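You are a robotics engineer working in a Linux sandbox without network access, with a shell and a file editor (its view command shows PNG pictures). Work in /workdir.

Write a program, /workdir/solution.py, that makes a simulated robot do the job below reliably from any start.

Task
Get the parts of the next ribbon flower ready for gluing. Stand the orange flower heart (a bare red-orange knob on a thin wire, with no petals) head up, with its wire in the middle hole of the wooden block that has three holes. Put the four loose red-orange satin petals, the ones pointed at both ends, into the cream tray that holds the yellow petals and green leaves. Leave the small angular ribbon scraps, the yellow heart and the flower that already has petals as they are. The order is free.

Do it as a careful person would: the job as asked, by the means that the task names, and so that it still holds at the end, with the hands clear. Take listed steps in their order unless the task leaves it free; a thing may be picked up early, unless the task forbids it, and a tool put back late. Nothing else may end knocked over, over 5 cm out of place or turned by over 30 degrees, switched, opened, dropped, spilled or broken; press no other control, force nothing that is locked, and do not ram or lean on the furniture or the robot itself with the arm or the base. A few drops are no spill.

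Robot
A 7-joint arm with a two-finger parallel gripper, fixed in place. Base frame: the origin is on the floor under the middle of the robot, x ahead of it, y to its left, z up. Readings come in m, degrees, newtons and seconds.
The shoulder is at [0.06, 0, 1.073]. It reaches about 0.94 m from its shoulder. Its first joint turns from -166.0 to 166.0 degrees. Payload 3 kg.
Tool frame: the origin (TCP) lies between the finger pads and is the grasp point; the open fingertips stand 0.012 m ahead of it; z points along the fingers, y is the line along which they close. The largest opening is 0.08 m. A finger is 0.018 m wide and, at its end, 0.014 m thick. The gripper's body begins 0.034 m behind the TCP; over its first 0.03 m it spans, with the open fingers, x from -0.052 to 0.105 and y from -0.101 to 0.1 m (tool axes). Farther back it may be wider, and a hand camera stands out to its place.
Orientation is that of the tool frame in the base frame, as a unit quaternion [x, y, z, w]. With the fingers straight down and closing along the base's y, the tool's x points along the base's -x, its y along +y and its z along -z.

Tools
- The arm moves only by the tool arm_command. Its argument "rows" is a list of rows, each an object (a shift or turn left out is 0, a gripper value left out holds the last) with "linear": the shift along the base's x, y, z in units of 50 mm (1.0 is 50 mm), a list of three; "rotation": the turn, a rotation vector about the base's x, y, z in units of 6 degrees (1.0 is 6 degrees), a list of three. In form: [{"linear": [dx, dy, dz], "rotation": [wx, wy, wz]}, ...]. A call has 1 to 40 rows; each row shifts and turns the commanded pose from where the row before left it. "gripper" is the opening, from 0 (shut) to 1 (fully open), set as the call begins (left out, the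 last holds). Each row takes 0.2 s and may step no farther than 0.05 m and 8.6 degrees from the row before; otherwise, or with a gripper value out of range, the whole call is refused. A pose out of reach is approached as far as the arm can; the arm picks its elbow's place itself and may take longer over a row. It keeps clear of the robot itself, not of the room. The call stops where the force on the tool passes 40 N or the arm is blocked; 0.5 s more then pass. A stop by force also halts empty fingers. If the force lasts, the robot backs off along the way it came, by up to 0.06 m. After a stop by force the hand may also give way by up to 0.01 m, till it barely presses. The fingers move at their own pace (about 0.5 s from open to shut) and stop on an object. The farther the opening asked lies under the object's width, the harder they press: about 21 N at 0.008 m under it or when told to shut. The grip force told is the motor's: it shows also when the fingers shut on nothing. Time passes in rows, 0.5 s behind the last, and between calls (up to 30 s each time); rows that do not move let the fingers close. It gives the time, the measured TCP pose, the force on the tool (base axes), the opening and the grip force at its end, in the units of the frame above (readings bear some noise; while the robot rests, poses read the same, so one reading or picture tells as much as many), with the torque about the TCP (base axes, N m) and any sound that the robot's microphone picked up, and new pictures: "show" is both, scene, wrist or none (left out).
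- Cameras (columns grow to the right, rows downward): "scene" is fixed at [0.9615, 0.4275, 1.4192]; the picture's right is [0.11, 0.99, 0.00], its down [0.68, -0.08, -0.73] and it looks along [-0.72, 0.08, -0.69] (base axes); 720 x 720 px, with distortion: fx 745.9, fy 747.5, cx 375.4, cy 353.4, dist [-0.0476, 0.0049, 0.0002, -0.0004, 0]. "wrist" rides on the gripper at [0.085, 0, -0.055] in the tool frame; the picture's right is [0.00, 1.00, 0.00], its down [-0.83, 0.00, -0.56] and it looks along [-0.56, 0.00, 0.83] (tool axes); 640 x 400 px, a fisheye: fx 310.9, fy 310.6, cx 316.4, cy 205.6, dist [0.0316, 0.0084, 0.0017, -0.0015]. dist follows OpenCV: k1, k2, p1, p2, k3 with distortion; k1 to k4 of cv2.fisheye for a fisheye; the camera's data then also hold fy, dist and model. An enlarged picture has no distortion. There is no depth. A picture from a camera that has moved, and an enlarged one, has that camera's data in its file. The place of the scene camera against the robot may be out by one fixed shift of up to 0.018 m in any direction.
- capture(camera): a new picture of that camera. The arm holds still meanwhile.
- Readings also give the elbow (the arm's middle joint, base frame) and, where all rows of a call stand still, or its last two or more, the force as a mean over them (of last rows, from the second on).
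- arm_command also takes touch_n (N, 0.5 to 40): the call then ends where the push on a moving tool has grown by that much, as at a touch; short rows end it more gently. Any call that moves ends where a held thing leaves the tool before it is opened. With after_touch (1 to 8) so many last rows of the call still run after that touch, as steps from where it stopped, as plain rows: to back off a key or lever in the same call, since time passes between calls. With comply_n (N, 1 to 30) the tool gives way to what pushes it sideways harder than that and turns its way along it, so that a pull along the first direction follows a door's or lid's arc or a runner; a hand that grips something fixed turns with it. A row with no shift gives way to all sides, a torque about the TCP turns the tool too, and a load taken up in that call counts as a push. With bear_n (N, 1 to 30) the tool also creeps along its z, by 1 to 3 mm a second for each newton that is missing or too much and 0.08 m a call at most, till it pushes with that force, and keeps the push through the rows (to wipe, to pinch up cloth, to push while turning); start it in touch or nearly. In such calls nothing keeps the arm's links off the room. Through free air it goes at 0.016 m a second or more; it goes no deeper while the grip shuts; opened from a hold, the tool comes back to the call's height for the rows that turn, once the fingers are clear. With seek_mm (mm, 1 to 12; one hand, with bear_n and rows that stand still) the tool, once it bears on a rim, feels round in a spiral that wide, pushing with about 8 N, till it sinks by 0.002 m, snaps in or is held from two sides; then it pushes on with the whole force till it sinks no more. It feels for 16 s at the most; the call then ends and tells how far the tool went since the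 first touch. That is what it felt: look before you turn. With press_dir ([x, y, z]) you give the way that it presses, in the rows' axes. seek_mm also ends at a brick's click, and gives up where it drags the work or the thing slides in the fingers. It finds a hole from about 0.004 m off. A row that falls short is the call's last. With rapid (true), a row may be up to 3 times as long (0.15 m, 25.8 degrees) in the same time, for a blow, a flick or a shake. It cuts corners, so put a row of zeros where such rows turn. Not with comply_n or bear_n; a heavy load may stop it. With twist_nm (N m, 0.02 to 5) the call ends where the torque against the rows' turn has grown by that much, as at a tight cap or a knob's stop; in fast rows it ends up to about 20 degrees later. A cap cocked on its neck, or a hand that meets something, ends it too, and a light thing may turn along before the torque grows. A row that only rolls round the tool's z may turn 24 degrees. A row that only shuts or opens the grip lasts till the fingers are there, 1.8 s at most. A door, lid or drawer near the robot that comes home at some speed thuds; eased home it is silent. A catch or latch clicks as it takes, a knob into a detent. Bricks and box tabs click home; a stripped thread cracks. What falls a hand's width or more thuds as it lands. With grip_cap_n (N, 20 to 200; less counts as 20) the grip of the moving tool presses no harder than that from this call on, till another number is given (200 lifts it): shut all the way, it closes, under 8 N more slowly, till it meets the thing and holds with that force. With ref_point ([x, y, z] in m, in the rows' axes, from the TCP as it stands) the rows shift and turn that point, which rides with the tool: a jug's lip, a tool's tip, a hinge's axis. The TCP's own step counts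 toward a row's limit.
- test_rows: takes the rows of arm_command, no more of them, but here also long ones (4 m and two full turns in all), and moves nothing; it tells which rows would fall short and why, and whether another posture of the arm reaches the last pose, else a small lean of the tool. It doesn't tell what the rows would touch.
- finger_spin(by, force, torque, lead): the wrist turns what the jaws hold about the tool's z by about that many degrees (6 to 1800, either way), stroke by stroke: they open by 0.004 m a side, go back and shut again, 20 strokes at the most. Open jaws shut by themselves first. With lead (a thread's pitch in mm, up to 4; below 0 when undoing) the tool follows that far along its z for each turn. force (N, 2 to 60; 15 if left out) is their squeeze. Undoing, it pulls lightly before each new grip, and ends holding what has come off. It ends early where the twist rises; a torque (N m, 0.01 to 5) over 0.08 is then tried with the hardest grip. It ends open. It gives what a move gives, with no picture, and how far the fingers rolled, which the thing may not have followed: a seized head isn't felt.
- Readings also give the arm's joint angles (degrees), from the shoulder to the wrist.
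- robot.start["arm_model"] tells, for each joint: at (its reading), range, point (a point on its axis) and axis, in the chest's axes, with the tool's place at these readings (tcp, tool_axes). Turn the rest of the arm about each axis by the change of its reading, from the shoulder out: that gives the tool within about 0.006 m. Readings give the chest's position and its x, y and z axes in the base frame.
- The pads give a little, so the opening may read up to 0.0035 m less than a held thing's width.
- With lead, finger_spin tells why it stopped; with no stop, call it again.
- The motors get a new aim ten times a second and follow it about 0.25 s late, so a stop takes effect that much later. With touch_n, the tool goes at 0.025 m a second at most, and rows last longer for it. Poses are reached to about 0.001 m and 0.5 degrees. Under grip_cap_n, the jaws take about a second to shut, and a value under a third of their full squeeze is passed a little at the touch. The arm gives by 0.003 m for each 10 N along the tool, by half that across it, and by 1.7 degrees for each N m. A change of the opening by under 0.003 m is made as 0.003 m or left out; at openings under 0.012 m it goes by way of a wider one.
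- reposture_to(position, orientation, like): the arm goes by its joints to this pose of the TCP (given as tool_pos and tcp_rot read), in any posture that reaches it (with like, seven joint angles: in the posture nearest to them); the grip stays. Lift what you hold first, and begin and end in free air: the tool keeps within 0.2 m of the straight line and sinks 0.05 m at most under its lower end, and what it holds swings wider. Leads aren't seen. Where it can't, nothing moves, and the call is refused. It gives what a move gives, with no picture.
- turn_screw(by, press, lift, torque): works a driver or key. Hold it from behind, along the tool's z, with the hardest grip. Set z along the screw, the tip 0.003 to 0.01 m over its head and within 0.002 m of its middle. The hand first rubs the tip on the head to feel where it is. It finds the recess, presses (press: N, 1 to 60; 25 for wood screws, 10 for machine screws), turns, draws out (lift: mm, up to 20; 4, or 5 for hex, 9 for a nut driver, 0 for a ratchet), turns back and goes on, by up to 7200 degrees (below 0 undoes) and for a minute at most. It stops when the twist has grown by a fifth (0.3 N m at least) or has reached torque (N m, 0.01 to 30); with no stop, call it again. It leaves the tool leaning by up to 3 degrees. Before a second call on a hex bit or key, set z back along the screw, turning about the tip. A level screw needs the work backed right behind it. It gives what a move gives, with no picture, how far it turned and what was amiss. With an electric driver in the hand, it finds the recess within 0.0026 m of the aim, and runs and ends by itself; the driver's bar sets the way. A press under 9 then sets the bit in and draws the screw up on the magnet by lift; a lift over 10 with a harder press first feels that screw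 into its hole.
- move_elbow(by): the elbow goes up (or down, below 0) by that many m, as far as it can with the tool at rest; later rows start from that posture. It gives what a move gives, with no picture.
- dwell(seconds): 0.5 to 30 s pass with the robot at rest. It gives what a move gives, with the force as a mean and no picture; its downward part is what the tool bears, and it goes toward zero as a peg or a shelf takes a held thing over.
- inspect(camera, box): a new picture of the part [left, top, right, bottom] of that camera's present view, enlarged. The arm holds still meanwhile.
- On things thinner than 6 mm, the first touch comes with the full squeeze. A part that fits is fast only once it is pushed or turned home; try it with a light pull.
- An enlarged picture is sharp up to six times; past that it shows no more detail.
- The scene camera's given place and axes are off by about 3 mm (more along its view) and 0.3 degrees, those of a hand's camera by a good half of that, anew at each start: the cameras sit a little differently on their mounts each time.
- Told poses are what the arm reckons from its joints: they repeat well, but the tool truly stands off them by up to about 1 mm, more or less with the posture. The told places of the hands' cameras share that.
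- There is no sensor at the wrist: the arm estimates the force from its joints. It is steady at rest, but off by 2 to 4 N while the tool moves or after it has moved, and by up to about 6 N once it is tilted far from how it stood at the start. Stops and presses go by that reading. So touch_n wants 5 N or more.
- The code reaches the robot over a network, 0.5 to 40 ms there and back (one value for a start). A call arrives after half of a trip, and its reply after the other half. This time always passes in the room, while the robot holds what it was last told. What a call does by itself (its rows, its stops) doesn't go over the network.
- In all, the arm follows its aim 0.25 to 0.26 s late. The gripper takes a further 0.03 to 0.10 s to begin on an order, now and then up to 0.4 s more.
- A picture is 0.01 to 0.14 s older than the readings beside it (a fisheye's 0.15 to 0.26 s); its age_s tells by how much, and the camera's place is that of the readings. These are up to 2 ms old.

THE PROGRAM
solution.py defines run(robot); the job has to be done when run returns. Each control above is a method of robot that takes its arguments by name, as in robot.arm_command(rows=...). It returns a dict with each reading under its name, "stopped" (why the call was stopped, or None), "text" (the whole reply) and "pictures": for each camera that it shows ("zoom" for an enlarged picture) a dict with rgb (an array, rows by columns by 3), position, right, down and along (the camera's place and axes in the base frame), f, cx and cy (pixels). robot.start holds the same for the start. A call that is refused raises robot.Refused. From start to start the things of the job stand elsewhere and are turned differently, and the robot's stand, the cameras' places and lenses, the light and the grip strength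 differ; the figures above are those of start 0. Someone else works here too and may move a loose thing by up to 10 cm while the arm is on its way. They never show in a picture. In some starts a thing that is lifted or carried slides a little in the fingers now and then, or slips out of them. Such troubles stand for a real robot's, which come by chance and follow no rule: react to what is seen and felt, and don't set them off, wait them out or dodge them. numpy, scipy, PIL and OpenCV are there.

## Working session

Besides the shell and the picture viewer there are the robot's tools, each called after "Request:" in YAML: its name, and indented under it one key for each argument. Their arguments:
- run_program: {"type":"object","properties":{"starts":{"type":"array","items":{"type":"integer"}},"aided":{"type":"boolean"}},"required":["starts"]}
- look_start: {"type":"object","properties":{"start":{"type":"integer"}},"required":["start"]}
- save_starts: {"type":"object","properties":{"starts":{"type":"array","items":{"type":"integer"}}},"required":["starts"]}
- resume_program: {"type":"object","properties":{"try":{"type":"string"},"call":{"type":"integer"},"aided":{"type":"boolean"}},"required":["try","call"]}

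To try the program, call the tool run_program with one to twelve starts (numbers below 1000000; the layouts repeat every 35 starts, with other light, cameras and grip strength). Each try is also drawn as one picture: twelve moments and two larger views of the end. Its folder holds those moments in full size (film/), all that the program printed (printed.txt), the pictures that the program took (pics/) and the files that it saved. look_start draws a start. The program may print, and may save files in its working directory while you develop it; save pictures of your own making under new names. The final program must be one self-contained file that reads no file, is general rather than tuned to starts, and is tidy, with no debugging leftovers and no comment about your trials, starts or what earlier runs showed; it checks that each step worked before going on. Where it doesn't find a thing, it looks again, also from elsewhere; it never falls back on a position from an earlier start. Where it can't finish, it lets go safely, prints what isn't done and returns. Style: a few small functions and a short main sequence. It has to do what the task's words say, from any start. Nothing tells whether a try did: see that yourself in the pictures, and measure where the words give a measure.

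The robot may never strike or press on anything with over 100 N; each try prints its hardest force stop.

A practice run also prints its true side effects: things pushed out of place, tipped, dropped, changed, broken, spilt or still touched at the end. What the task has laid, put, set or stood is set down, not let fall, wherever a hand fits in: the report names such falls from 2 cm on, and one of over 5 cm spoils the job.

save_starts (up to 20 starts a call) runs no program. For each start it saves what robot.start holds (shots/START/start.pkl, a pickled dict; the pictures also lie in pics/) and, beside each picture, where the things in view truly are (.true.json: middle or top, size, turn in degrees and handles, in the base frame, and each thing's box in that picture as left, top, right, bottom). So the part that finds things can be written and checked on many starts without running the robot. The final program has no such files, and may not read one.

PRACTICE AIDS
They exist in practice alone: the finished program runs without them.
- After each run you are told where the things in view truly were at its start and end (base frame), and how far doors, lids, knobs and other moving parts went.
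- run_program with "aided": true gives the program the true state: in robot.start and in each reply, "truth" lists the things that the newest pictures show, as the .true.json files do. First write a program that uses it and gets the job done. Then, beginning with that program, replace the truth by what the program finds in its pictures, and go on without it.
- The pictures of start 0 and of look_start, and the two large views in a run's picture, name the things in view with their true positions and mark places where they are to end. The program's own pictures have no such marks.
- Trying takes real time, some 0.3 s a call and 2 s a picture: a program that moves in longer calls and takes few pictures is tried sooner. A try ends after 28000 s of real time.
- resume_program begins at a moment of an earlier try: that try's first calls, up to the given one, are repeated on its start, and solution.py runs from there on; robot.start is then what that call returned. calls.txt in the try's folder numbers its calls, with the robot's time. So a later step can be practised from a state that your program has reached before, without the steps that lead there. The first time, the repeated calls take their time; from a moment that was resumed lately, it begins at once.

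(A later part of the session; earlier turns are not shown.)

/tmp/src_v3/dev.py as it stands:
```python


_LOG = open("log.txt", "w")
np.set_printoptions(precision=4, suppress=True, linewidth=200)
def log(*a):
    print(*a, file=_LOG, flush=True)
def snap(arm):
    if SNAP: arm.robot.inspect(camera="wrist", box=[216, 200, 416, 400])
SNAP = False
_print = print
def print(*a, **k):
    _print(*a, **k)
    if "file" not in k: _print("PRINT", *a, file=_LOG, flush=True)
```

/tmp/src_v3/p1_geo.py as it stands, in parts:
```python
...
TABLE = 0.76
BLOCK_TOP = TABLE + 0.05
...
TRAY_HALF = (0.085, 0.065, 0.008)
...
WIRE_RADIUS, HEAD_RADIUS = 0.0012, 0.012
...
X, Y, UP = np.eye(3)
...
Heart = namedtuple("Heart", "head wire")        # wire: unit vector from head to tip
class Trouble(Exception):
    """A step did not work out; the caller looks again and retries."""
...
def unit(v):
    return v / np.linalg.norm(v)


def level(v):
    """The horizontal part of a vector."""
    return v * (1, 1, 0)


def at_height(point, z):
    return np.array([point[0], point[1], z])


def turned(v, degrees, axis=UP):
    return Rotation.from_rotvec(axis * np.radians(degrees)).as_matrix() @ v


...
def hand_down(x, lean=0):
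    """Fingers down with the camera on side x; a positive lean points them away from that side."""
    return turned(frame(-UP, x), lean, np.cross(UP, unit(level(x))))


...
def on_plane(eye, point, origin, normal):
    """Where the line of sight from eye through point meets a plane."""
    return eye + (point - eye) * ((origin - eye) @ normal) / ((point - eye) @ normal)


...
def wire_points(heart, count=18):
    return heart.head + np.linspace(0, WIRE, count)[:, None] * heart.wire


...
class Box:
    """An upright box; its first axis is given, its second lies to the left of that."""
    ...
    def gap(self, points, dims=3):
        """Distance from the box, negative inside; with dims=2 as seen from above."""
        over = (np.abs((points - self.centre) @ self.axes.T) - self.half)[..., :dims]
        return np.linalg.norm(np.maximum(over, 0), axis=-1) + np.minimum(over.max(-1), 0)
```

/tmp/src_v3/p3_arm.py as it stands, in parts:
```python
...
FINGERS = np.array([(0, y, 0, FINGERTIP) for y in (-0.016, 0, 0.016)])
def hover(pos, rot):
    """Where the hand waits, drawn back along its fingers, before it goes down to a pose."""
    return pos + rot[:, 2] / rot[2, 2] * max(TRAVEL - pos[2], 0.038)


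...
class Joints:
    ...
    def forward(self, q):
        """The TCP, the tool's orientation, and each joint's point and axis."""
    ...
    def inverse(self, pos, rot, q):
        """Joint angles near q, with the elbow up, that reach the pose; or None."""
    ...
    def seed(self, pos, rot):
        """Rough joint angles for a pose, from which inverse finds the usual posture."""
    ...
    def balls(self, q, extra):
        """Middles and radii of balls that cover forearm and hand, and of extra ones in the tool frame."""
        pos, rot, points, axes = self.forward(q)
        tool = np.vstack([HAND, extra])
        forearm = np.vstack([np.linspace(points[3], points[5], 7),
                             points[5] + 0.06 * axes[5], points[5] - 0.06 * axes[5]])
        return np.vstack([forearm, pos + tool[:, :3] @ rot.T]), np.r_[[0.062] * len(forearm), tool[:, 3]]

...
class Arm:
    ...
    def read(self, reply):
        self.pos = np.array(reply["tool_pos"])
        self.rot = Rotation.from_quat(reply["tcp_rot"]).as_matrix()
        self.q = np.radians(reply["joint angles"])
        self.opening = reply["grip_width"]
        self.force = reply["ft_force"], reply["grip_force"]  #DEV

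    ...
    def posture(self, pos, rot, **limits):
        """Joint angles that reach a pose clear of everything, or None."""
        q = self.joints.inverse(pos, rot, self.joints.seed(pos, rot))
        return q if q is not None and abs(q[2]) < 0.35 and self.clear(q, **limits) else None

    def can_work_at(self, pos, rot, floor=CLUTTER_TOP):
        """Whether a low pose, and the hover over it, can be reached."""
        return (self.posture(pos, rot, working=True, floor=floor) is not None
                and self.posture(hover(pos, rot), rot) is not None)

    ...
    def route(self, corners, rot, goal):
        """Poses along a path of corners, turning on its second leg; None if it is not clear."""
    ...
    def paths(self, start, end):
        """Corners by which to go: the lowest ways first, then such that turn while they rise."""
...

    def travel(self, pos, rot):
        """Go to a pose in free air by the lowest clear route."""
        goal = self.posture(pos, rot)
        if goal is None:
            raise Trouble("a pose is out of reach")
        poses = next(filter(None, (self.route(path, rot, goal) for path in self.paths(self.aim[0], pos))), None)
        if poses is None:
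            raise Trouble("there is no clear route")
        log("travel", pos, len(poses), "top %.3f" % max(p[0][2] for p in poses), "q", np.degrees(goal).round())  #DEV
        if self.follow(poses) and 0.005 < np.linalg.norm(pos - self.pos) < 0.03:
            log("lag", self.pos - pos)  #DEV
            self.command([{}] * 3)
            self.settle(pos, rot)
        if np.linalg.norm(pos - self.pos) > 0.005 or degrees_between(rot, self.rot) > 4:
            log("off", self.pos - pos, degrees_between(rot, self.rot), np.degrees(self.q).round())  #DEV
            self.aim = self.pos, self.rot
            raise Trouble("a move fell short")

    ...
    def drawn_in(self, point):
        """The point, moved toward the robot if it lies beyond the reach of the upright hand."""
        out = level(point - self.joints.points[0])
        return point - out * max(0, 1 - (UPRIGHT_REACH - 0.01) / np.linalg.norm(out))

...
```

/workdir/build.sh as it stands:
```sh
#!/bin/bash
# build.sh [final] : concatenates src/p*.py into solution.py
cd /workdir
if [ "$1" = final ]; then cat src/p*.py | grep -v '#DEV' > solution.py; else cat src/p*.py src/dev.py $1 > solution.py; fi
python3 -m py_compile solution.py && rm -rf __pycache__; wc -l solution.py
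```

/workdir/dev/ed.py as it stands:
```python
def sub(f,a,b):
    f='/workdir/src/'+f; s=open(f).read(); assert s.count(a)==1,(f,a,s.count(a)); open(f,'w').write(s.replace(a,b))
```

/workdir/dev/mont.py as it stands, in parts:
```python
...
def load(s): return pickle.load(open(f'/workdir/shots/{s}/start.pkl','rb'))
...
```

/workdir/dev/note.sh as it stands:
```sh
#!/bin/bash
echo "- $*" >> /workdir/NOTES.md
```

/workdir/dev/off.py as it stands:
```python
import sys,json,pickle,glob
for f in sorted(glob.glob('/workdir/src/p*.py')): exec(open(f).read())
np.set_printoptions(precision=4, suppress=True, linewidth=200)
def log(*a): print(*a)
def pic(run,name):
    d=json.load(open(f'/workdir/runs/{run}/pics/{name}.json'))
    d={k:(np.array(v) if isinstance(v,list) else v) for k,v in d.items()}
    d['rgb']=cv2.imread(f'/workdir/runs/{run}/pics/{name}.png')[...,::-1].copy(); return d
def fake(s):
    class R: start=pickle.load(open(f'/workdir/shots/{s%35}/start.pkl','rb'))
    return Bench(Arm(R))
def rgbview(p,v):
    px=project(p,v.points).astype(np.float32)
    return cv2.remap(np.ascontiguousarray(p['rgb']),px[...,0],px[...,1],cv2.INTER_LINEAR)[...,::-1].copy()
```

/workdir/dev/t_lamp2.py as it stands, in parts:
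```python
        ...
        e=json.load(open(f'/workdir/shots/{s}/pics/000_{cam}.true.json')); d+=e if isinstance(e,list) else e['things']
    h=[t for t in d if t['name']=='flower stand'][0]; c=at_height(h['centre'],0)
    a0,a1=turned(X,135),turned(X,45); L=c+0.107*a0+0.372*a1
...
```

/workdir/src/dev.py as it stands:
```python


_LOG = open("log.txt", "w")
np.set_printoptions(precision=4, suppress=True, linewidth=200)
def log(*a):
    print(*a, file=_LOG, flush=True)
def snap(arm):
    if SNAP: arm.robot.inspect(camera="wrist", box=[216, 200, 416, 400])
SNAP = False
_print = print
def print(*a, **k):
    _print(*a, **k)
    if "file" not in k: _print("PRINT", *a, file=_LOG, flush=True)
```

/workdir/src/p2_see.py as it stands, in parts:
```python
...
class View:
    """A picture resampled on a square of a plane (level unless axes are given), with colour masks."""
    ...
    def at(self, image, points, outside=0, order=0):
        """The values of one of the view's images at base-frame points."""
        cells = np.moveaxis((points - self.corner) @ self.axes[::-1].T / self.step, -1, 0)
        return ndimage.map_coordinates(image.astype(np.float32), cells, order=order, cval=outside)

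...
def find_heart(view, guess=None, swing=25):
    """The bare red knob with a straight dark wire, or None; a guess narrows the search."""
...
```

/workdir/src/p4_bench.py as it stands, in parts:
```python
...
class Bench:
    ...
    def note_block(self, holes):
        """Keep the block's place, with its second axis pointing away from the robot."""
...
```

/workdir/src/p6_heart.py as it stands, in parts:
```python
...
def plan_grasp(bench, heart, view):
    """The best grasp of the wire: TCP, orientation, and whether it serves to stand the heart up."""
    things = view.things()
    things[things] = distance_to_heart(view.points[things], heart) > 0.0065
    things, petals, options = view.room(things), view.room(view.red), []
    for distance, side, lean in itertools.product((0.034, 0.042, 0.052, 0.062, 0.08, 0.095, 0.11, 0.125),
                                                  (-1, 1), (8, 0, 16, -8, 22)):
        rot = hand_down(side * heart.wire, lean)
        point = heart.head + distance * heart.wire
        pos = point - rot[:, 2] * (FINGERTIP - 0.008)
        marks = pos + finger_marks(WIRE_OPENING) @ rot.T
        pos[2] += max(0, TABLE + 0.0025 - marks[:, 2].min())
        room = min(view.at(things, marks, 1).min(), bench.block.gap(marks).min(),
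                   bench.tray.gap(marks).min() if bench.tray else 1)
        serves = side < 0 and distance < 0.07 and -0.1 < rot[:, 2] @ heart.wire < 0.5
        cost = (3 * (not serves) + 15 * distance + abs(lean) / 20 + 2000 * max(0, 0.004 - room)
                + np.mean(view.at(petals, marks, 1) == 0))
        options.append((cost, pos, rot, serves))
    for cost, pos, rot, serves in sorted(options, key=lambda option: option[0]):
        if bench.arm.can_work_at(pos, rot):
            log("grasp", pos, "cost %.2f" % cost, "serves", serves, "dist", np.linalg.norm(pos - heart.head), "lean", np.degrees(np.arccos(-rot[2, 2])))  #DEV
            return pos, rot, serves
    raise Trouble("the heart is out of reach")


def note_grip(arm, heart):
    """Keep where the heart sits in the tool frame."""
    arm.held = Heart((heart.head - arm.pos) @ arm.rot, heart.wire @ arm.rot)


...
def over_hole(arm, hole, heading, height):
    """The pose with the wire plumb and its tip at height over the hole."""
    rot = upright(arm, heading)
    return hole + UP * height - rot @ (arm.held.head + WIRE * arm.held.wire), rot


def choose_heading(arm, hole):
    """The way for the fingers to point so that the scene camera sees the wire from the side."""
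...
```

View /workdir/runs/043_start191/film.png

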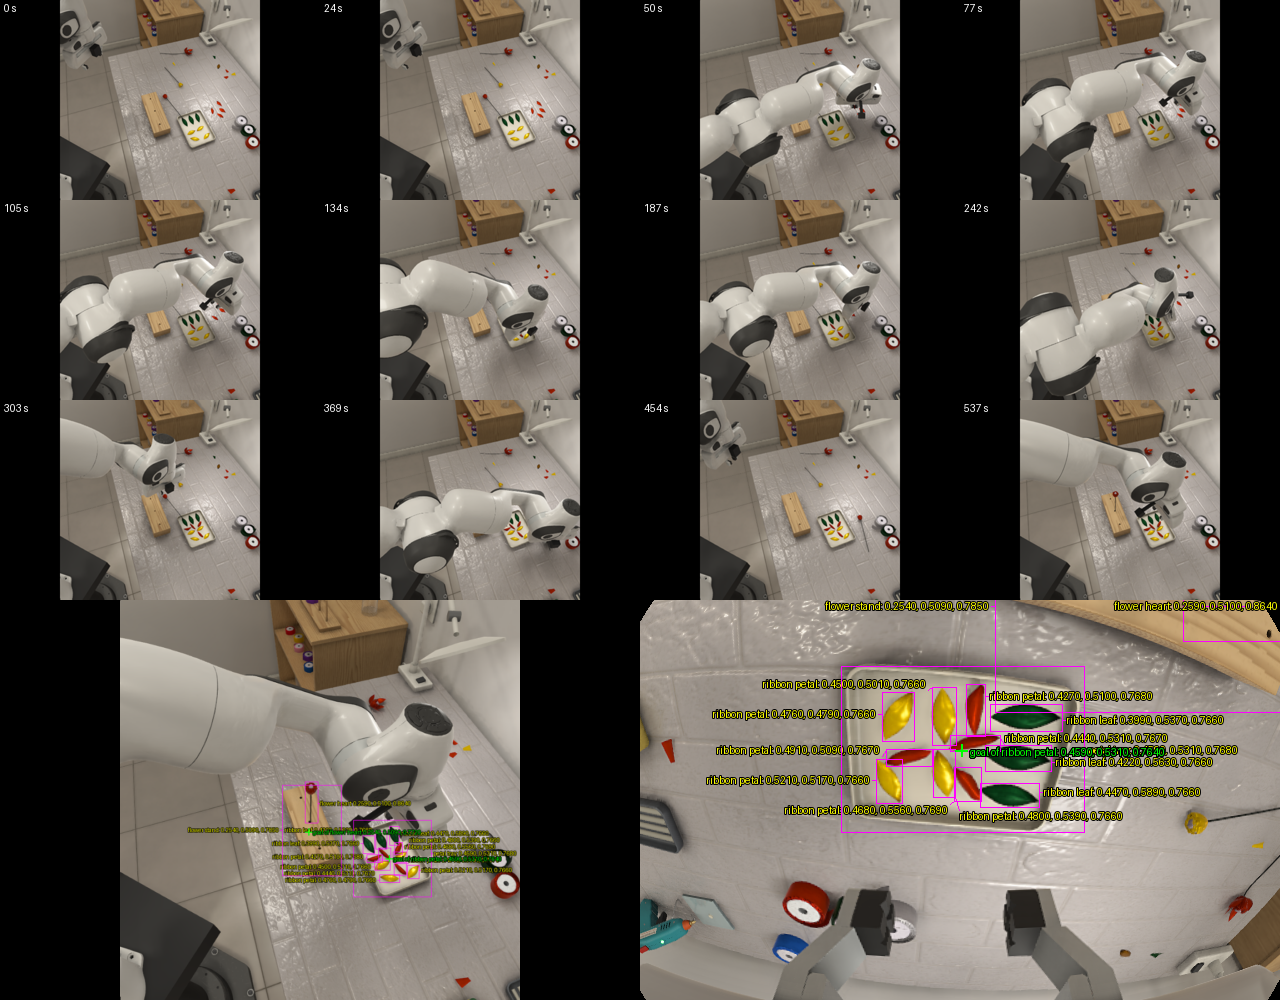

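```bash
cd /workdir && cat > /tmp/m.py <<'E'
exec(open('/workdir/dev/off.py').read())
def log(*a): pass
run='043_start191'
def bench():
    b=fake(191); ax=turned(X,135); h=np.array([0.254,0.509,BLOCK_TOP])
    b.note_block(np.array([h-0.075*ax,h,h+0.075*ax]))
    b.tray=Box((0.46,0.531,0.768),turned(X,-44),TRAY_HALF); b.arm.scene=pic(run,'186_scene'); return b
def stereo(a,c,guess):
    sights=[]
    for n in (a,c):
        p=pic(run,n); s=find_heart(View(p, guess.head + 0.07 * guess.wire, 0.2, 0.0006), guess); sights.append((p['position'],s))
    normals = [unit(np.cross(seen.head - eye, seen.wire)) for eye, seen in sights]
    wire = unit(np.cross(*normals)); wire *= np.sign(wire @ guess.wire)
    heads = [on_plane(eye, seen.head, other_eye, normal) for (eye, seen), (other_eye, _), normal in zip(sights, sights[::-1], normals[::-1])]
    return Heart(np.mean(heads, axis=0), wire),p
def guess(n,c):
    return find_heart(View(pic(run,n),np.array([*c,TABLE+.012]),0.2,0.0006))
if __name__=='__main__':
    b=bench(); rng=np.random.default_rng(0)
    h,p=stereo('181_wrist','183_wrist',guess('183_wrist',(0.3,0.6))); print(h, b.block.gap(wire_points(h),2).round(3))
    v=View(p,h.head+0.07*h.wire,0.14,0.0006)
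    for i in range(10):
        hh=Heart(h.head+rng.normal(0,.002,3),h.wire)
        try: pos,rot,s=plan_grasp(b,hh,v); print('ok',round(np.linalg.norm(pos-hh.head),3),rot[:,2].round(2),s)
        except Trouble as t: print(t)
    h,p=stereo('223_wrist','226_wrist',guess('226_wrist',(0.58,0.58))); print(h)
    v=View(p,h.head+0.07*h.wire,0.14,0.0006)
    for i in range(8):
        b=bench(); a=b.arm; hh=Heart(h.head+rng.normal(0,.002,3)*(1,1,.3),h.wire)
        pos,rot,s=plan_grasp(b,hh,v); a.pos,a.rot=pos,rot; note_grip(a,hh); a.pos=at_height(pos,hover(pos,rot)[2]); a.aim=a.pos,a.rot; a.q=a.joints.inverse(a.pos,rot,a.joints.seed(a.pos,rot))
        hd=choose_heading(a,b.holes[1]); P,R=over_hole(a,b.holes[1],hd,0.035); g=a.posture(P,R)
        ok=[k for k,path in enumerate(a.paths(a.pos,P)) if a.route(path,R,g)]
        print(pos.round(3),s,hd.round(2),np.degrees(a.q).round(),np.degrees(g).round(),ok)
E
python3 /tmp/m.py
```

```text
Heart(head=array([0.2498, 0.6272, 0.7697]), wire=array([ 0.8477, -0.5283,  0.0475])) [0.041 0.043 0.045 0.047 0.05  0.052 0.054 0.057 0.059 0.061 0.063 0.066 0.068 0.07  0.073 0.075 0.077 0.079]
ok 0.11 [ 0.  0. -1.] False
ok 0.125 [ 0.  0. -1.] False
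the heart is out of reach
the heart is out of reach
the heart is out of reach
the heart is out of reach
the heart is out of reach
ok 0.125 [ 0.  0. -1.] False
the heart is out of reach
ok 0.125 [ 0.  0. -1.] False
Heart(head=array([0.5449, 0.645 , 0.7484]), wire=array([ 0.5046, -0.8618, -0.0507]))
[0.56  0.615 0.776] True [1.   0.07 0.  ] [ 51.  68.   0.  49.   0.  64. 111.] [ 89.  17.   6. 131. -89.  89. -32.] []
[0.563 0.616 0.776] True [1.   0.07 0.  ] [ 51.  69.   0.  46.   0.  65. 110.] [ 89.  17.   6. 131. -89.  89. -32.] []
[0.561 0.615 0.776] True [1.   0.07 0.  ] [ 51.  68.   0.  48.   0.  64. 111.] [ 89.  17.   6. 131. -89.  89. -32.] []
[0.565 0.613 0.776] True [1.   0.07 0.  ] [ 51.  68.   0.  47.   0.  64. 110.] [ 89.  17.   6. 131. -89.  89. -32.] []
[0.565 0.617 0.776] True [1.   0.07 0.  ] [ 51.  70.   0.  45.   0.  66. 110.] [ 89.  17.   6. 131. -89.  89. -32.] []
[0.561 0.619 0.776] True [1.   0.07 0.  ] [ 51.  69.   0.  46.   0.  65. 111.] [ 89.  17.   6. 131. -89.  89. -32.] []
[0.58  0.594 0.776] True [1.   0.07 0.  ] [ 49.  66.   0.  51.   0.  63. 108.] [ 89.  21.   6. 130. -89.  89. -29.] []
[0.56  0.616 0.776] True [1.   0.07 0.  ] [ 51.  68.   0.  49.   0.  64. 111.] [ 89.  17.   6. 131. -89.  89. -32.] []
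```

```bash
cd /workdir && cat > /tmp/m2.py <<'E'
__name__='x'; exec(open('/tmp/m.py').read())
from collections import Counter
b=bench(); a=b.arm; hh=Heart(np.array([0.5449,0.645,0.772]),unit(np.array([0.5046,-0.8618,-0.05])))
pos,rot=hh.head+0.034*hh.wire+UP*0.006,hand_down(-hh.wire)
a.pos,a.rot=pos,rot; note_grip(a,hh); a.pos=hover(pos,rot); a.aim=a.pos,a.rot; a.q=a.joints.inverse(a.pos,rot,a.joints.seed(a.pos,rot))
hd=choose_heading(a,b.holes[1]); P,R=over_hole(a,b.holes[1],hd,0.035); g=a.posture(P,R); print(a.pos,P,a.clear(a.q))
why=[]
oc=a.clear
def clear(q,**k):
    r=oc(q,**k)
    if not r:
        extra=np.vstack([FINGERS,np.column_stack([wire_points(a.held), [HEAD_RADIUS] + [0.004] * 17])]); m,rad=a.joints.balls(q,extra)
        w=[(n,int(np.argmin(bx.gap(m)-rad))) for n,bx in a.obstacles.items() if (bx.gap(m)-rad).min()<=0] or [('floor',int(np.argmin(m[:,2]-rad)))]
        why.append((w[0],a.joints.forward(q)[0].round(2).tolist()))
    return r
a.clear=clear
for k,path in enumerate(a.paths(a.pos,P)):
    why.clear(); r=a.route(path,R,g)
    if k<28: print(k,'ok' if r else (why[-1] if why else 'ik'))
a.clear=oc
out=unit(level(b.holes[1]-a.joints.points[0]))
for ang in (*range(-115, -34, 10), *range(35, 116, 10)):
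    P,R=over_hole(a,b.holes[1],turned(out,ang),0.035); g=a.posture(P,R)
    print(ang, g is not None and sum(bool(a.route(p,R,g)) for p in a.paths(a.pos,P)),end='; ')
E
python3 /tmp/m2.py
```

```text
[0.5621 0.6157 0.8143] [0.248  0.5086 0.9833] True
0 ok
1 ik
2 (('floor', 42), [0.43, 0.57, 0.88])
3 ik
4 (('floor', 25), [0.52, 0.59, 0.81])
5 ik
6 (('floor', 25), [0.53, 0.6, 0.81])
7 ik
8 (('floor', 15), [0.38, 0.55, 0.84])
9 ik
10 (('floor', 15), [0.46, 0.58, 0.84])
11 ik
12 (("lamp's high side", 21), [0.48, 0.58, 0.9])
13 ik
14 (("lamp's high side", 21), [0.51, 0.59, 0.9])
15 ik
16 (("lamp's high side", 21), [0.48, 0.58, 0.96])
17 ik
18 (("lamp's high side", 21), [0.51, 0.59, 0.96])
19 ik
20 (("lamp's high side", 21), [0.48, 0.58, 1.02])
21 ik
22 (("lamp's high side", 21), [0.51, 0.59, 1.02])
23 ik
24 ik
25 ik
26 ik
27 ik
-115 0; -105 0; -95 0; -85 0; -75 1; -65 1; -55 1; -45 1; -35 3; 35 4; 45 4; 55 4; 65 4; 75 4; 85 3; 95 3; 105 3; 115 3; 
```

```bash
cd /workdir && cat > dev/routes.py <<'E'
# offline: how often is there no route from a serving grasp to the hole; does a halfway stop help
exec(open('/workdir/dev/off.py').read())
def log(*a): pass
from multiprocessing import Pool
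def job(seed):
    rng=np.random.default_rng(seed); s=seed%35; b=fake(s); a=b.arm
    T=[t for f in glob.glob(f'/workdir/shots/{s}/**/*.true.json',recursive=True) for t in (lambda d:d if isinstance(d,list) else d['things'])(json.load(open(f))) if t['name']=='flower stand']
    if not T: return None
    t=T[0]; h=at_height(t['middle'],BLOCK_TOP); yaw=[v for k,v in t.items() if 'turn' in k or 'yaw' in k][0]; ax=turned(Y,yaw)
    b.note_block(np.array([h-0.075*ax,h,h+0.075*ax]))
    for _ in range(200):
        head=at_height(h+rng.uniform(-.16,.4)*b.block.axes[0]+rng.uniform(.06,.33)*b.block.axes[1],TABLE+HEAD_RADIUS)
        hh=Heart(head,unit(turned(X,rng.uniform(0,360))-0.05*UP)); rot=hand_down(-hh.wire,rng.choice([0,0,8,16])); pos=at_height(head+0.034*hh.wire,0.777)
        if b.block.gap(wire_points(hh),2).min()>0.01 and a.can_work_at(pos,rot): break
    else: return None
    def put(p,r,q=None): a.pos,a.rot=p,r; a.aim=p,r; a.q=a.joints.inverse(p,r,a.joints.seed(p,r))
    put(pos,rot); note_grip(a,hh); put(at_height(pos,hover(pos,rot)[2]),rot)
    try: hd=choose_heading(a,h)
    except Trouble: return (s,'heading')
    P,R=over_hole(a,h,hd,0.035); moves=[]
    def follow(poses):
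        moves.append(1); put(*poses[-1]); return True
    a.follow=follow
    try: a.travel(P,R); return (s,len(moves))
    except Trouble as t: return (s,str(t),pos.round(2).tolist())
with Pool(8) as P: R=[r for r in P.map(job,range(int(sys.argv[1]))) if r]
from collections import Counter; print(Counter(r[1] for r in R)); print([r for r in R if len(r)>2][:8])
E
time OMP_NUM_THREADS=1 python3 dev/routes.py 400
cat > /tmp/e.py <<'E'
exec(open('/workdir/dev/ed.py').read())
sub('p3_arm.py','''    def travel(self, pos, rot):
        """Go to a pose in free air by the lowest clear route."""
''','''    def travel(self, pos, rot, stops=2):
        """Go to a pose in free air by the lowest clear route; if there is none, go part of the way unturned."""
''')
sub('p3_arm.py','''        if poses is None:
            raise Trouble("there is no clear route")
''','''        if poses is None and not stops:
            raise Trouble("there is no clear route")
        if poses is None:
            stop = self.drawn_in((2 * self.pos + pos) / 3)
            self.travel(at_height(stop, max(stop[2], self.pos[2], TABLE + 0.1)), self.aim[1], stops=0)
            return self.travel(pos, rot, stops - 1)
''')
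E
python3 /tmp/e.py; OMP_NUM_THREADS=1 python3 dev/routes.py 400
```

```text
multiprocessing.pool.RemoteTraceback: 
"""
Traceback (most recent call last):
  File "/workdir/dev/routes.py", line 9, in job
    t=T[0]; h=at_height(t['middle'],BLOCK_TOP); yaw=[v for k,v in t.items() if 'turn' in k or 'yaw' in k][0]; ax=turned(Y,yaw)
                        ~^^^^^^^^^^
KeyError: 'middle'
"""

The above exception was the direct cause of the following exception:

Traceback (most recent call last):
  File "/workdir/dev/routes.py", line 26, in <module>
    with Pool(8) as P: R=[r for r in P.map(job,range(int(sys.argv[1]))) if r]
                                     ~~~~~^^^^^^^^^^^^^^^^^^^^^^^^^^^^^
KeyError: 'middle'

real	0m0.926s
user	0m0.649s
sys	0m0.164s
multiprocessing.pool.RemoteTraceback: 
"""
Traceback (most recent call last):
  File "/workdir/dev/routes.py", line 9, in job
    t=T[0]; h=at_height(t['middle'],BLOCK_TOP); yaw=[v for k,v in t.items() if 'turn' in k or 'yaw' in k][0]; ax=turned(Y,yaw)
                        ~^^^^^^^^^^
KeyError: 'middle'
"""

The above exception was the direct cause of the following exception:

Traceback (most recent call last):
  File "/workdir/dev/routes.py", line 26, in <module>
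    with Pool(8) as P: R=[r for r in P.map(job,range(int(sys.argv[1]))) if r]
                                     ~~~~~^^^^^^^^^^^^^^^^^^^^^^^^^^^^^
KeyError: 'middle'
```

```bash
cd /workdir && dev/note.sh "191: grasp beside block marginal (plan: add roll +-6 about wire in plan_grasp; /tmp/m.py tests), route far berth->hole marginal (travel(stops=2) part-way stop added in src; dev/routes.py tests)"; python3 - <<'E'
import json,glob
d=json.load(open(glob.glob('/workdir/shots/27/**/*scene*.true.json',recursive=True)[0]))
print([t for t in (d if isinstance(d,list) else d['things']) if t['name']=='flower stand'])
E
```

```text
[{'name': 'flower stand', 'centre': [0.254, 0.509, 0.785], 'size': [0.08, 0.22, 0.05], 'yaw': 45.0, 'tilt': 0, 'foot_top_z': [0.76, 0.81], 'box': [269, 249, 392, 406]}]
```

```bash
cd /workdir && sed -i "s/t\['middle'\]/t['centre']/; s/try: a.travel(P,R);/try: a.travel(P,R,int(sys.argv[2]));/" dev/routes.py && OMP_NUM_THREADS=1 python3 dev/routes.py 500 0 2>&1 | tail -2; OMP_NUM_THREADS=1 python3 dev/routes.py 500 2 2>&1 | tail -2
cat > /tmp/e.py <<'E'
exec(open('/workdir/dev/ed.py').read())
sub('p6_heart.py','''    for distance, side, lean in itertools.product((0.034, 0.042, 0.052, 0.062, 0.08, 0.095, 0.11, 0.125),
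                                                  (-1, 1), (8, 0, 16, -8, 22)):
        rot = hand_down(side * heart.wire, lean)
''','''    for distance, side, lean, roll in itertools.product((0.034, 0.042, 0.052, 0.062, 0.08, 0.095, 0.11, 0.125),
                                                        (-1, 1), (8, 0, 16, -8, 22), (0, 6, -6)):
        rot = turned(hand_down(side * heart.wire, lean), roll, unit(level(heart.wire)))
''')
sub('p6_heart.py','''        cost = (3 * (not serves) + 15 * distance + abs(lean) / 20 + 2000 * max(0, 0.004 - room)
                + np.mean(view.at(petals, marks, 1) == 0))''','''        cost = (3 * (not serves) + 15 * distance + abs(lean) / 20 + abs(roll) / 4 + 2000 * max(0, 0.004 - room)
                + np.mean(view.at(petals, marks, 1) == 0))''')
E
python3 /tmp/e.py; python3 /tmp/m.py | head -11
```

```text
Counter({1: 355, 'there is no clear route': 3})
[(5, 'there is no clear route', [0.48, 0.68, 0.78]), (15, 'there is no clear route', [0.48, 0.62, 0.78]), (24, 'there is no clear route', [0.42, 0.62, 0.78])]
Counter({1: 355, 2: 3})
[]
Heart(head=array([0.2498, 0.6272, 0.7697]), wire=array([ 0.8477, -0.5283,  0.0475])) [0.041 0.043 0.045 0.047 0.05  0.052 0.054 0.057 0.059 0.061 0.063 0.066 0.068 0.07  0.073 0.075 0.077 0.079]
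ok 0.035 [-0.06 -0.09 -0.99] True
ok 0.035 [-0.06 -0.09 -0.99] True
ok 0.036 [-0.06 -0.09 -0.99] True
ok 0.035 [-0.06 -0.09 -0.99] True
ok 0.036 [-0.06 -0.09 -0.99] True
ok 0.035 [-0.06 -0.09 -0.99] True
ok 0.035 [-0.06 -0.09 -0.99] True
ok 0.035 [-0.06 -0.09 -0.99] True
ok 0.036 [-0.06 -0.09 -0.99] True
ok 0.035 [-0.06 -0.09 -0.99] True
```

```bash
cd /workdir && ./build.sh final; grep -n "DEV\|snap(" solution.py; awk 'length>120' solution.py; cp solution.py /tmp/final_044.py; dev/note.sh "roll option added. FINAL v5 = /tmp/final_044.py"
```

```text
1398 solution.py
```

Request:
run_program:
  starts: [191,192,193,194,195,196]

```text
start 191: the program ran to its end; ended at 337 s after 180 calls; force stops 0; side effects: none; picture: runs/044_start191/film.png
truly, at the start (base frame, m): flower heart middle [0.319, 0.59, 0.775], turned -113.0 degrees; centre flower stand hole top [0.254, 0.509, 0.772], turned 45.0 degrees; ribbon petal middle [0.549, 0.654, 0.761], its own corners [[0.56, 0.658, 0.76], [0.543, 0.663, 0.761], [0.538, 0.652, 0.761], [0.557, 0.646, 0.761]], 100% lying open; petal tray top [0.46, 0.531, 0.764], turned -134.0 degrees; ribbon petal middle [0.524, 0.722, 0.762], its own corners [[0.513, 0.718, 0.762], [0.52, 0.713, 0.762], [0.543, 0.712, 0.76], [0.513, 0.735, 0.76]], 100% lying open; ribbon petal middle [0.505, 0.662, 0.762], its own corners [[0.496, 0.67, 0.761], [0.503, 0.653, 0.762], [0.513, 0.659, 0.761], [0.507, 0.672, 0.761]], 100% lying open; ribbon petal middle [0.551, 0.688, 0.761], its own corners [[0.559, 0.694, 0.762], [0.545, 0.699, 0.761], [0.539, 0.684, 0.76], [0.552, 0.679, 0.76]], 100% lying open; flower stand middle [0.254, 0.509, 0.785], turned 45.0 degrees
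truly, at the end (base frame, m): flower heart middle [0.248, 0.508, 0.864], turned 19.0 degrees; centre flower stand hole top [0.254, 0.509, 0.772], turned 45.0 degrees; ribbon petal middle [0.495, 0.517, 0.767], its own corners [[0.507, 0.519, 0.766], [0.49, 0.524, 0.765], [0.484, 0.516, 0.766], [0.504, 0.51, 0.766]], 93% lying open; petal tray top [0.46, 0.531, 0.764], turned -134.0 degrees; ribbon petal middle [0.466, 0.497, 0.768], its own corners [[0.47, 0.488, 0.765], [0.473, 0.495, 0.765], [0.472, 0.518, 0.767], [0.455, 0.485, 0.769]], 98% lying open; ribbon petal middle [0.438, 0.532, 0.767], its own corners [[0.427, 0.537, 0.765], [0.44, 0.523, 0.765], [0.446, 0.53, 0.765], [0.436, 0.541, 0.765]], 90% lying open; ribbon petal middle [0.46, 0.551, 0.768], its own corners [[0.463, 0.559, 0.766], [0.45, 0.552, 0.765], [0.454, 0.541, 0.767], [0.467, 0.547, 0.765]], 91% lying open; ribbon petal middle [0.45, 0.502, 0.766], its own corners [[0.449, 0.513, 0.766], [0.438, 0.496, 0.766], [0.448, 0.489, 0.764], [0.462, 0.508, 0.764]], 100% lying open; petal tray middle [0.46, 0.531, 0.768], turned -134.0 degrees; ribbon petal middle [0.482, 0.54, 0.766], its own corners [[0.481, 0.527, 0.765], [0.493, 0.548, 0.765], [0.482, 0.554, 0.765], [0.471, 0.537, 0.765]], 100% lying open; ribbon petal middle [0.477, 0.48, 0.766], its own corners [[0.472, 0.469, 0.766], [0.491, 0.477, 0.765], [0.486, 0.489, 0.765], [0.463, 0.481, 0.764]], 100% lying open; ribbon leaf middle [0.425, 0.566, 0.766], its own corners [[0.41, 0.571, 0.765], [0.431, 0.55, 0.765], [0.441, 0.561, 0.765], [0.42, 0.581, 0.765]], 100% lying open; ribbon leaf middle [0.401, 0.541, 0.766], its own corners [[0.385, 0.544, 0.765], [0.408, 0.526, 0.765], [0.417, 0.537, 0.765], [0.393, 0.555, 0.765]], 100% lying open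; ribbon petal middle [0.522, 0.517, 0.766], its own corners [[0.517, 0.527, 0.765], [0.512, 0.507, 0.765], [0.523, 0.504, 0.765], [0.531, 0.526, 0.764]], 100% lying open; ribbon leaf middle [0.45, 0.591, 0.766], its own corners [[0.435, 0.598, 0.764], [0.453, 0.575, 0.765], [0.464, 0.584, 0.767], [0.446, 0.607, 0.765]], 100% lying open; flower stand middle [0.254, 0.509, 0.785], turned 45.0 degrees

start 192: the program ran to its end; ended at 324 s after 168 calls; force stops 0; side effects: none; picture: runs/044_start192/film.png
truly, at the start (base frame, m): flower heart middle [0.396, 0.499, 0.775], turned -116.0 degrees; centre flower stand hole top [0.219, 0.474, 0.772], turned 45.0 degrees; ribbon petal middle [0.513, 0.619, 0.761], its own corners [[0.525, 0.623, 0.76], [0.508, 0.627, 0.761], [0.503, 0.616, 0.761], [0.522, 0.611, 0.761]], 100% lying open; petal tray top [0.535, 0.435, 0.764], turned -136.0 degrees; ribbon petal middle [0.489, 0.686, 0.762], its own corners [[0.478, 0.682, 0.762], [0.485, 0.678, 0.762], [0.508, 0.677, 0.76], [0.478, 0.699, 0.76]], 100% lying open; ribbon petal middle [0.47, 0.626, 0.762], its own corners [[0.461, 0.634, 0.761], [0.468, 0.617, 0.762], [0.478, 0.623, 0.761], [0.472, 0.637, 0.761]], 100% lying open; ribbon petal middle [0.516, 0.653, 0.761], its own corners [[0.524, 0.658, 0.762], [0.51, 0.664, 0.761], [0.504, 0.649, 0.76], [0.517, 0.643, 0.76]], 100% lying open; flower stand middle [0.219, 0.474, 0.785], turned 45.0 degrees; flower heart middle [0.189, 0.752, 0.766], turned 45.0 degrees; ribbon offcut middle [0.153, 0.852, 0.761], its own corners [[0.144, 0.867, 0.762], [0.14, 0.852, 0.762], [0.164, 0.841, 0.761], [0.165, 0.847, 0.761]], 100% lying open
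truly, at the end (base frame, m): flower heart middle [0.222, 0.476, 0.864], turned 40.0 degrees; centre flower stand hole top [0.219, 0.474, 0.772], turned 45.0 degrees; ribbon petal middle [0.534, 0.459, 0.767], its own corners [[0.529, 0.448, 0.766], [0.543, 0.46, 0.765], [0.538, 0.468, 0.765], [0.522, 0.455, 0.767]], 89% lying open; petal tray top [0.535, 0.435, 0.764], turned -136.0 degrees; ribbon petal middle [0.586, 0.434, 0.769], its own corners [[0.584, 0.443, 0.765], [0.58, 0.436, 0.765], [0.577, 0.414, 0.768], [0.599, 0.444, 0.769]], 93% lying open; ribbon petal middle [0.52, 0.437, 0.767], its own corners [[0.509, 0.44, 0.765], [0.524, 0.428, 0.765], [0.528, 0.437, 0.765], [0.516, 0.446, 0.765]], 100% lying open; ribbon petal middle [0.563, 0.407, 0.768], its own corners [[0.571, 0.402, 0.766], [0.567, 0.416, 0.765], [0.555, 0.415, 0.768], [0.558, 0.402, 0.764]], 89% lying open; flower stand middle [0.219, 0.474, 0.785], turned 45.0 degrees; flower heart middle [0.189, 0.752, 0.766], turned 45.0 degrees; ribbon offcut middle [0.153, 0.852, 0.761], its own corners [[0.144, 0.867, 0.762], [0.14, 0.852, 0.762], [0.164, 0.841, 0.761], [0.165, 0.847, 0.761]], 100% lying open

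start 193: the program ran to its end; ended at 241 s after 140 calls; force stops 0; side effects: none; picture: runs/044_start193/film.png
truly, at the start (base frame, m): flower heart middle [0.613, 0.413, 0.775], turned 69.0 degrees; centre flower stand hole top [0.184, 0.438, 0.772], turned 45.0 degrees; ribbon petal middle [0.478, 0.584, 0.761], its own corners [[0.49, 0.588, 0.76], [0.472, 0.592, 0.761], [0.467, 0.581, 0.761], [0.487, 0.575, 0.761]], 100% lying open; petal tray top [0.469, 0.467, 0.764], turned 48.0 degrees; ribbon petal middle [0.453, 0.651, 0.762], its own corners [[0.442, 0.647, 0.762], [0.449, 0.642, 0.762], [0.472, 0.642, 0.76], [0.443, 0.664, 0.76]], 100% lying open; ribbon petal middle [0.434, 0.591, 0.762], its own corners [[0.425, 0.599, 0.761], [0.432, 0.582, 0.762], [0.442, 0.588, 0.761], [0.436, 0.601, 0.761]], 100% lying open; ribbon petal middle [0.48, 0.618, 0.761], its own corners [[0.489, 0.623, 0.762], [0.475, 0.628, 0.761], [0.468, 0.614, 0.76], [0.481, 0.608, 0.76]], 100% lying open; sponge middle [0.654, 0.188, 0.776]; ribbon offcut middle [0.618, 0.267, 0.761], its own corners [[0.6, 0.263, 0.762], [0.617, 0.253, 0.762], [0.631, 0.274, 0.761], [0.624, 0.278, 0.761]], 100% lying open; ribbon leaf middle [0.483, 0.408, 0.766], its own corners [[0.497, 0.401, 0.764], [0.478, 0.424, 0.765], [0.468, 0.414, 0.767], [0.487, 0.392, 0.765]], 100% lying open
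truly, at the end (base frame, m): flower heart middle [0.186, 0.434, 0.864], turned 58.0 degrees; centre flower stand hole top [0.184, 0.438, 0.772], turned 45.0 degrees; ribbon petal middle [0.425, 0.462, 0.768], its own corners [[0.433, 0.47, 0.766], [0.416, 0.463, 0.765], [0.417, 0.454, 0.766], [0.436, 0.462, 0.766]], 90% lying open; petal tray top [0.469, 0.467, 0.764], turned 48.0 degrees; ribbon petal middle [0.448, 0.483, 0.768], its own corners [[0.438, 0.482, 0.765], [0.444, 0.476, 0.765], [0.465, 0.471, 0.767], [0.439, 0.497, 0.767]], 100% lying open; ribbon petal middle [0.486, 0.465, 0.767], its own corners [[0.476, 0.471, 0.765], [0.488, 0.456, 0.765], [0.494, 0.463, 0.765], [0.485, 0.475, 0.765]], 98% lying open; ribbon petal middle [0.462, 0.438, 0.769], its own corners [[0.458, 0.447, 0.767], [0.455, 0.432, 0.765], [0.465, 0.427, 0.767], [0.468, 0.441, 0.765]], 84% lying open; sponge middle [0.654, 0.188, 0.776]; ribbon offcut middle [0.618, 0.267, 0.761], its own corners [[0.6, 0.263, 0.762], [0.617, 0.253, 0.762], [0.631, 0.274, 0.761], [0.624, 0.278, 0.761]], 100% lying open; ribbon leaf middle [0.482, 0.408, 0.766], its own corners [[0.497, 0.401, 0.764], [0.478, 0.424, 0.765], [0.467, 0.414, 0.767], [0.486, 0.392, 0.765]], 100% lying open

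start 194: the program ran to its end; ended at 232 s after 138 calls; force stops 1, the hardest at 40 N; side effects: none; picture: runs/044_start194/film.png
truly, at the start (base frame, m): flower heart middle [0.446, 0.39, 0.775], turned -104.0 degrees; centre flower stand hole top [0.254, 0.368, 0.772], turned 45.0 degrees; ribbon petal middle [0.549, 0.513, 0.761], its own corners [[0.56, 0.517, 0.76], [0.543, 0.521, 0.761], [0.538, 0.51, 0.761], [0.557, 0.505, 0.761]], 100% lying open; petal tray top [0.595, 0.354, 0.764], turned -125.0 degrees; ribbon petal middle [0.524, 0.58, 0.762], its own corners [[0.513, 0.576, 0.762], [0.52, 0.572, 0.762], [0.543, 0.571, 0.76], [0.513, 0.593, 0.76]], 100% lying open; ribbon petal middle [0.505, 0.521, 0.762], its own corners [[0.496, 0.528, 0.761], [0.503, 0.511, 0.762], [0.513, 0.517, 0.761], [0.507, 0.531, 0.761]], 100% lying open; ribbon petal middle [0.551, 0.547, 0.761], its own corners [[0.56, 0.552, 0.762], [0.546, 0.558, 0.761], [0.539, 0.543, 0.76], [0.552, 0.537, 0.76]], 100% lying open; flower stand middle [0.254, 0.368, 0.785], turned 45.0 degrees; flower heart middle [0.225, 0.646, 0.766], turned 45.0 degrees; lamp head middle [0.441, 0.706, 1.133], turned to 0.0 degrees (shut 0.0, open 55.0)
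truly, at the end (base frame, m): flower heart middle [0.251, 0.372, 0.864], turned -32.0 degrees; centre flower stand hole top [0.254, 0.368, 0.772], turned 45.0 degrees; ribbon petal middle [0.572, 0.327, 0.768], its own corners [[0.572, 0.339, 0.766], [0.565, 0.322, 0.765], [0.572, 0.317, 0.765], [0.58, 0.336, 0.767]], 88% lying open; petal tray top [0.595, 0.355, 0.764], turned -125.0 degrees; ribbon petal middle [0.581, 0.354, 0.766], its own corners [[0.575, 0.359, 0.772], [0.583, 0.359, 0.772], [0.603, 0.353, 0.765], [0.566, 0.348, 0.766]], 97% lying open; ribbon petal middle [0.625, 0.333, 0.767], its own corners [[0.614, 0.338, 0.765], [0.627, 0.325, 0.765], [0.632, 0.332, 0.765], [0.622, 0.342, 0.765]], 87% lying open; ribbon petal middle [0.636, 0.365, 0.768], its own corners [[0.644, 0.37, 0.766], [0.629, 0.373, 0.765], [0.625, 0.36, 0.767], [0.639, 0.358, 0.765]], 93% lying open; flower stand middle [0.254, 0.368, 0.785], turned 45.0 degrees; flower heart middle [0.225, 0.646, 0.766], turned 45.0 degrees; lamp head middle [0.441, 0.706, 1.133], turned to 0.0 degrees (shut 0.0, open 55.0)
truly, parts that move: lamp head turns from 0 (shut) to 55 (open) degrees: 0 at the start, 0 to 0 on the way, 0 at the end

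start 195: the program ran to its end; ended at 229 s after 141 calls; force stops 0; side effects: none; picture: runs/044_start195/film.png
truly, at the start (base frame, m): flower heart middle [0.479, 0.433, 0.775], turned -103.0 degrees; ribbon petal middle [0.549, 0.584, 0.761], its own corners [[0.56, 0.588, 0.76], [0.543, 0.592, 0.761], [0.538, 0.581, 0.761], [0.557, 0.575, 0.761]], 100% lying open; petal tray top [0.628, 0.4, 0.764], turned -124.0 degrees; ribbon petal middle [0.524, 0.651, 0.762], its own corners [[0.513, 0.647, 0.762], [0.52, 0.642, 0.762], [0.543, 0.642, 0.76], [0.513, 0.664, 0.76]], 100% lying open; ribbon petal middle [0.505, 0.591, 0.762], its own corners [[0.496, 0.599, 0.761], [0.503, 0.582, 0.762], [0.513, 0.588, 0.761], [0.507, 0.601, 0.761]], 100% lying open; ribbon petal middle [0.551, 0.618, 0.761], its own corners [[0.56, 0.623, 0.762], [0.545, 0.628, 0.761], [0.539, 0.614, 0.76], [0.552, 0.608, 0.76]], 100% lying open; flower stand middle [0.254, 0.439, 0.785], turned 45.0 degrees
truly, at the end (base frame, m): flower heart middle [0.251, 0.442, 0.864], turned 48.0 degrees; ribbon petal middle [0.634, 0.436, 0.768], its own corners [[0.631, 0.447, 0.766], [0.628, 0.429, 0.766], [0.635, 0.425, 0.765], [0.639, 0.446, 0.767]], 82% lying open; petal tray top [0.628, 0.4, 0.764], turned -124.0 degrees; ribbon petal middle [0.615, 0.396, 0.768], its own corners [[0.606, 0.392, 0.765], [0.613, 0.389, 0.765], [0.636, 0.39, 0.767], [0.603, 0.408, 0.767]], 100% lying open; ribbon petal middle [0.67, 0.38, 0.767], its own corners [[0.674, 0.391, 0.765], [0.661, 0.377, 0.765], [0.669, 0.372, 0.765], [0.679, 0.383, 0.765]], 100% lying open; ribbon petal middle [0.633, 0.354, 0.768], its own corners [[0.632, 0.364, 0.766], [0.623, 0.351,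 0.765], [0.633, 0.342, 0.766], [0.641, 0.354, 0.765]], 95% lying open; ribbon petal middle [0.623, 0.37, 0.766], its own corners [[0.62, 0.38, 0.766], [0.612, 0.361, 0.765], [0.624, 0.356, 0.765], [0.634, 0.378, 0.765]], 100% lying open; petal tray middle [0.628, 0.4, 0.768], turned -124.0 degrees; ribbon petal middle [0.648, 0.412, 0.766], its own corners [[0.65, 0.399, 0.765], [0.657, 0.421, 0.765], [0.645, 0.426, 0.765], [0.638, 0.407, 0.765]], 100% lying open; ribbon leaf middle [0.588, 0.427, 0.766], its own corners [[0.572, 0.429, 0.765], [0.596, 0.412, 0.765], [0.604, 0.425, 0.765], [0.58, 0.442, 0.765]], 100% lying open; ribbon leaf middle [0.568, 0.398, 0.766], its own corners [[0.552, 0.399, 0.765], [0.578, 0.385, 0.765], [0.585, 0.398, 0.765], [0.558, 0.411, 0.765]], 100% lying open; ribbon petal middle [0.654, 0.352, 0.766], its own corners [[0.651, 0.341, 0.766], [0.668, 0.352, 0.765], [0.661, 0.363, 0.765], [0.64, 0.351, 0.764]], 100% lying open; ribbon leaf middle [0.607, 0.456, 0.766], its own corners [[0.592, 0.461, 0.764], [0.613, 0.441, 0.765], [0.623, 0.452, 0.767], [0.601, 0.471, 0.765]], 100% lying open; ribbon petal middle [0.691, 0.396, 0.766], its own corners [[0.685, 0.405, 0.765], [0.683, 0.385, 0.765], [0.696, 0.383, 0.765], [0.699, 0.407, 0.764]], 100% lying open; ribbon roll middle [0.721, 0.5, 0.772], turned -45.0 degrees; ribbon offcut middle [0.689, 0.267, 0.761], its own corners [[0.671, 0.263, 0.762], [0.688, 0.253, 0.762], [0.702, 0.274, 0.761], [0.695, 0.278, 0.761]], 100% lying open
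truly, parts that move: lamp head turns from 0 (shut) to 55 (open) degrees: 0 at the start, 0 to 0 on the way, 0 at the end

start 196: the program ran to its end; ended at 245 s after 143 calls; force stops 0; side effects: none; picture: runs/044_start196/film.png
truly, at the start (base frame, m): flower heart middle [0.334, 0.302, 0.775], turned -31.0 degrees; centre flower stand hole top [0.219, 0.403, 0.772], turned 45.0 degrees; ribbon petal middle [0.513, 0.548, 0.761], its own corners [[0.525, 0.552, 0.76], [0.508, 0.556, 0.761], [0.503, 0.546, 0.761], [0.522, 0.54, 0.761]], 100% lying open; petal tray top [0.412, 0.434, 0.764], turned -52.0 degrees; ribbon petal middle [0.489, 0.615, 0.762], its own corners [[0.478, 0.611, 0.762], [0.485, 0.607, 0.762], [0.508, 0.606, 0.76], [0.478, 0.628, 0.76]], 100% lying open; ribbon petal middle [0.47, 0.556, 0.762], its own corners [[0.461, 0.564, 0.761], [0.468, 0.546, 0.762], [0.478, 0.552, 0.761], [0.472, 0.566, 0.761]], 100% lying open; ribbon petal middle [0.516, 0.582, 0.761], its own corners [[0.524, 0.588, 0.762], [0.51, 0.593, 0.761], [0.504, 0.578, 0.76], [0.517, 0.573, 0.76]], 100% lying open; flower stand middle [0.219, 0.403, 0.785], turned 45.0 degrees; ribbon leaf middle [0.351, 0.431, 0.766], its own corners [[0.342, 0.418, 0.764], [0.368, 0.433, 0.765], [0.36, 0.445, 0.767], [0.335, 0.43, 0.765]], 100% lying open; ribbon leaf middle [0.373, 0.404, 0.766], its own corners [[0.366, 0.389, 0.765], [0.39, 0.407, 0.765], [0.38, 0.419, 0.765], [0.357, 0.401, 0.765]], 100% lying open; ribbon leaf middle [0.395, 0.376, 0.766], its own corners [[0.389, 0.361, 0.765], [0.41, 0.382, 0.765], [0.4, 0.392, 0.765], [0.379, 0.371, 0.765]], 100% lying open; ribbon petal middle [0.406, 0.456, 0.766], its own corners [[0.419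, 0.454, 0.765], [0.4, 0.468, 0.765], [0.392, 0.458, 0.765], [0.408, 0.446, 0.765]], 100% lying open; petal tray middle [0.412, 0.434, 0.768], turned -52.0 degrees; ribbon petal middle [0.439, 0.42, 0.766], its own corners [[0.428, 0.42, 0.766], [0.443, 0.407, 0.766], [0.452, 0.416, 0.764], [0.435, 0.433, 0.764]], 100% lying open; ribbon petal middle [0.434, 0.493, 0.766], its own corners [[0.424, 0.49, 0.765], [0.443, 0.482, 0.765], [0.448, 0.493, 0.765], [0.426, 0.504, 0.764]], 100% lying open; lamp head middle [0.406, 0.742, 1.133], turned to 0.0 degrees (shut 0.0, open 55.0)
truly, at the end (base frame, m): flower heart middle [0.226, 0.403, 0.864], turned 25.0 degrees; centre flower stand hole top [0.219, 0.403, 0.772], turned 45.0 degrees; ribbon petal middle [0.387, 0.45, 0.767], its own corners [[0.394, 0.441, 0.766], [0.378, 0.449, 0.766], [0.379, 0.457, 0.769], [0.398, 0.448, 0.77]], 83% lying open; petal tray top [0.412, 0.434, 0.764], turned -52.0 degrees; ribbon petal middle [0.406, 0.423, 0.769], its own corners [[0.406, 0.431, 0.764], [0.401, 0.425, 0.766], [0.395, 0.405, 0.768], [0.42, 0.433, 0.768]], 90% lying open; ribbon petal middle [0.444, 0.468, 0.767], its own corners [[0.434, 0.474, 0.765], [0.446, 0.459, 0.765], [0.452, 0.466, 0.765], [0.442, 0.478, 0.765]], 95% lying open; ribbon petal middle [0.428, 0.4, 0.769], its own corners [[0.42, 0.406, 0.769], [0.424, 0.392, 0.764], [0.436, 0.391, 0.77], [0.432, 0.404, 0.764]], 85% lying open; ribbon petal middle [0.44, 0.42, 0.766], its own corners [[0.428, 0.42, 0.766], [0.444, 0.407, 0.766], [0.453, 0.416, 0.764], [0.435, 0.433, 0.764]], 100% lying open; petal tray middle [0.412, 0.434, 0.768], turned -52.0 degrees; ribbon petal middle [0.406, 0.456, 0.766], its own corners [[0.419, 0.454, 0.765], [0.4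, 0.468, 0.765], [0.392, 0.458, 0.765], [0.408, 0.445, 0.765]], 100% lying open; ribbon leaf middle [0.374, 0.403, 0.766], its own corners [[0.367, 0.388, 0.765], [0.39, 0.406, 0.765], [0.381, 0.418, 0.765], [0.357, 0.4, 0.765]], 100% lying open; ribbon leaf middle [0.395, 0.376, 0.766], its own corners [[0.389, 0.361, 0.765], [0.41, 0.382, 0.765], [0.4, 0.392, 0.765], [0.38, 0.371, 0.765]], 100% lying open; ribbon leaf middle [0.352, 0.431, 0.766], its own corners [[0.342, 0.417, 0.764], [0.368, 0.432, 0.765], [0.36, 0.444, 0.767], [0.335, 0.429, 0.765]], 100% lying open; ribbon petal middle [0.466, 0.443, 0.766], its own corners [[0.475, 0.437, 0.766], [0.47, 0.457, 0.765], [0.457, 0.454, 0.765], [0.462, 0.43, 0.764]], 100% lying open; ribbon petal middle [0.434, 0.493, 0.766], its own corners [[0.424, 0.489, 0.765], [0.443, 0.481, 0.765], [0.448, 0.493, 0.765], [0.426, 0.503, 0.764]], 100% lying open; flower stand middle [0.219, 0.403, 0.785], turned 45.0 degrees
truly, parts that move: lamp head turns from 0 (shut) to 55 (open) degrees: 0 at the start, 0 to 0 on the way, 0 at the end
```

```bash
cd /workdir && dev/note.sh "run 044 FINAL v5 (191 again,192-196): 6/6, no retries; 194 one 40N stop"
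```

```text
(no output)
```

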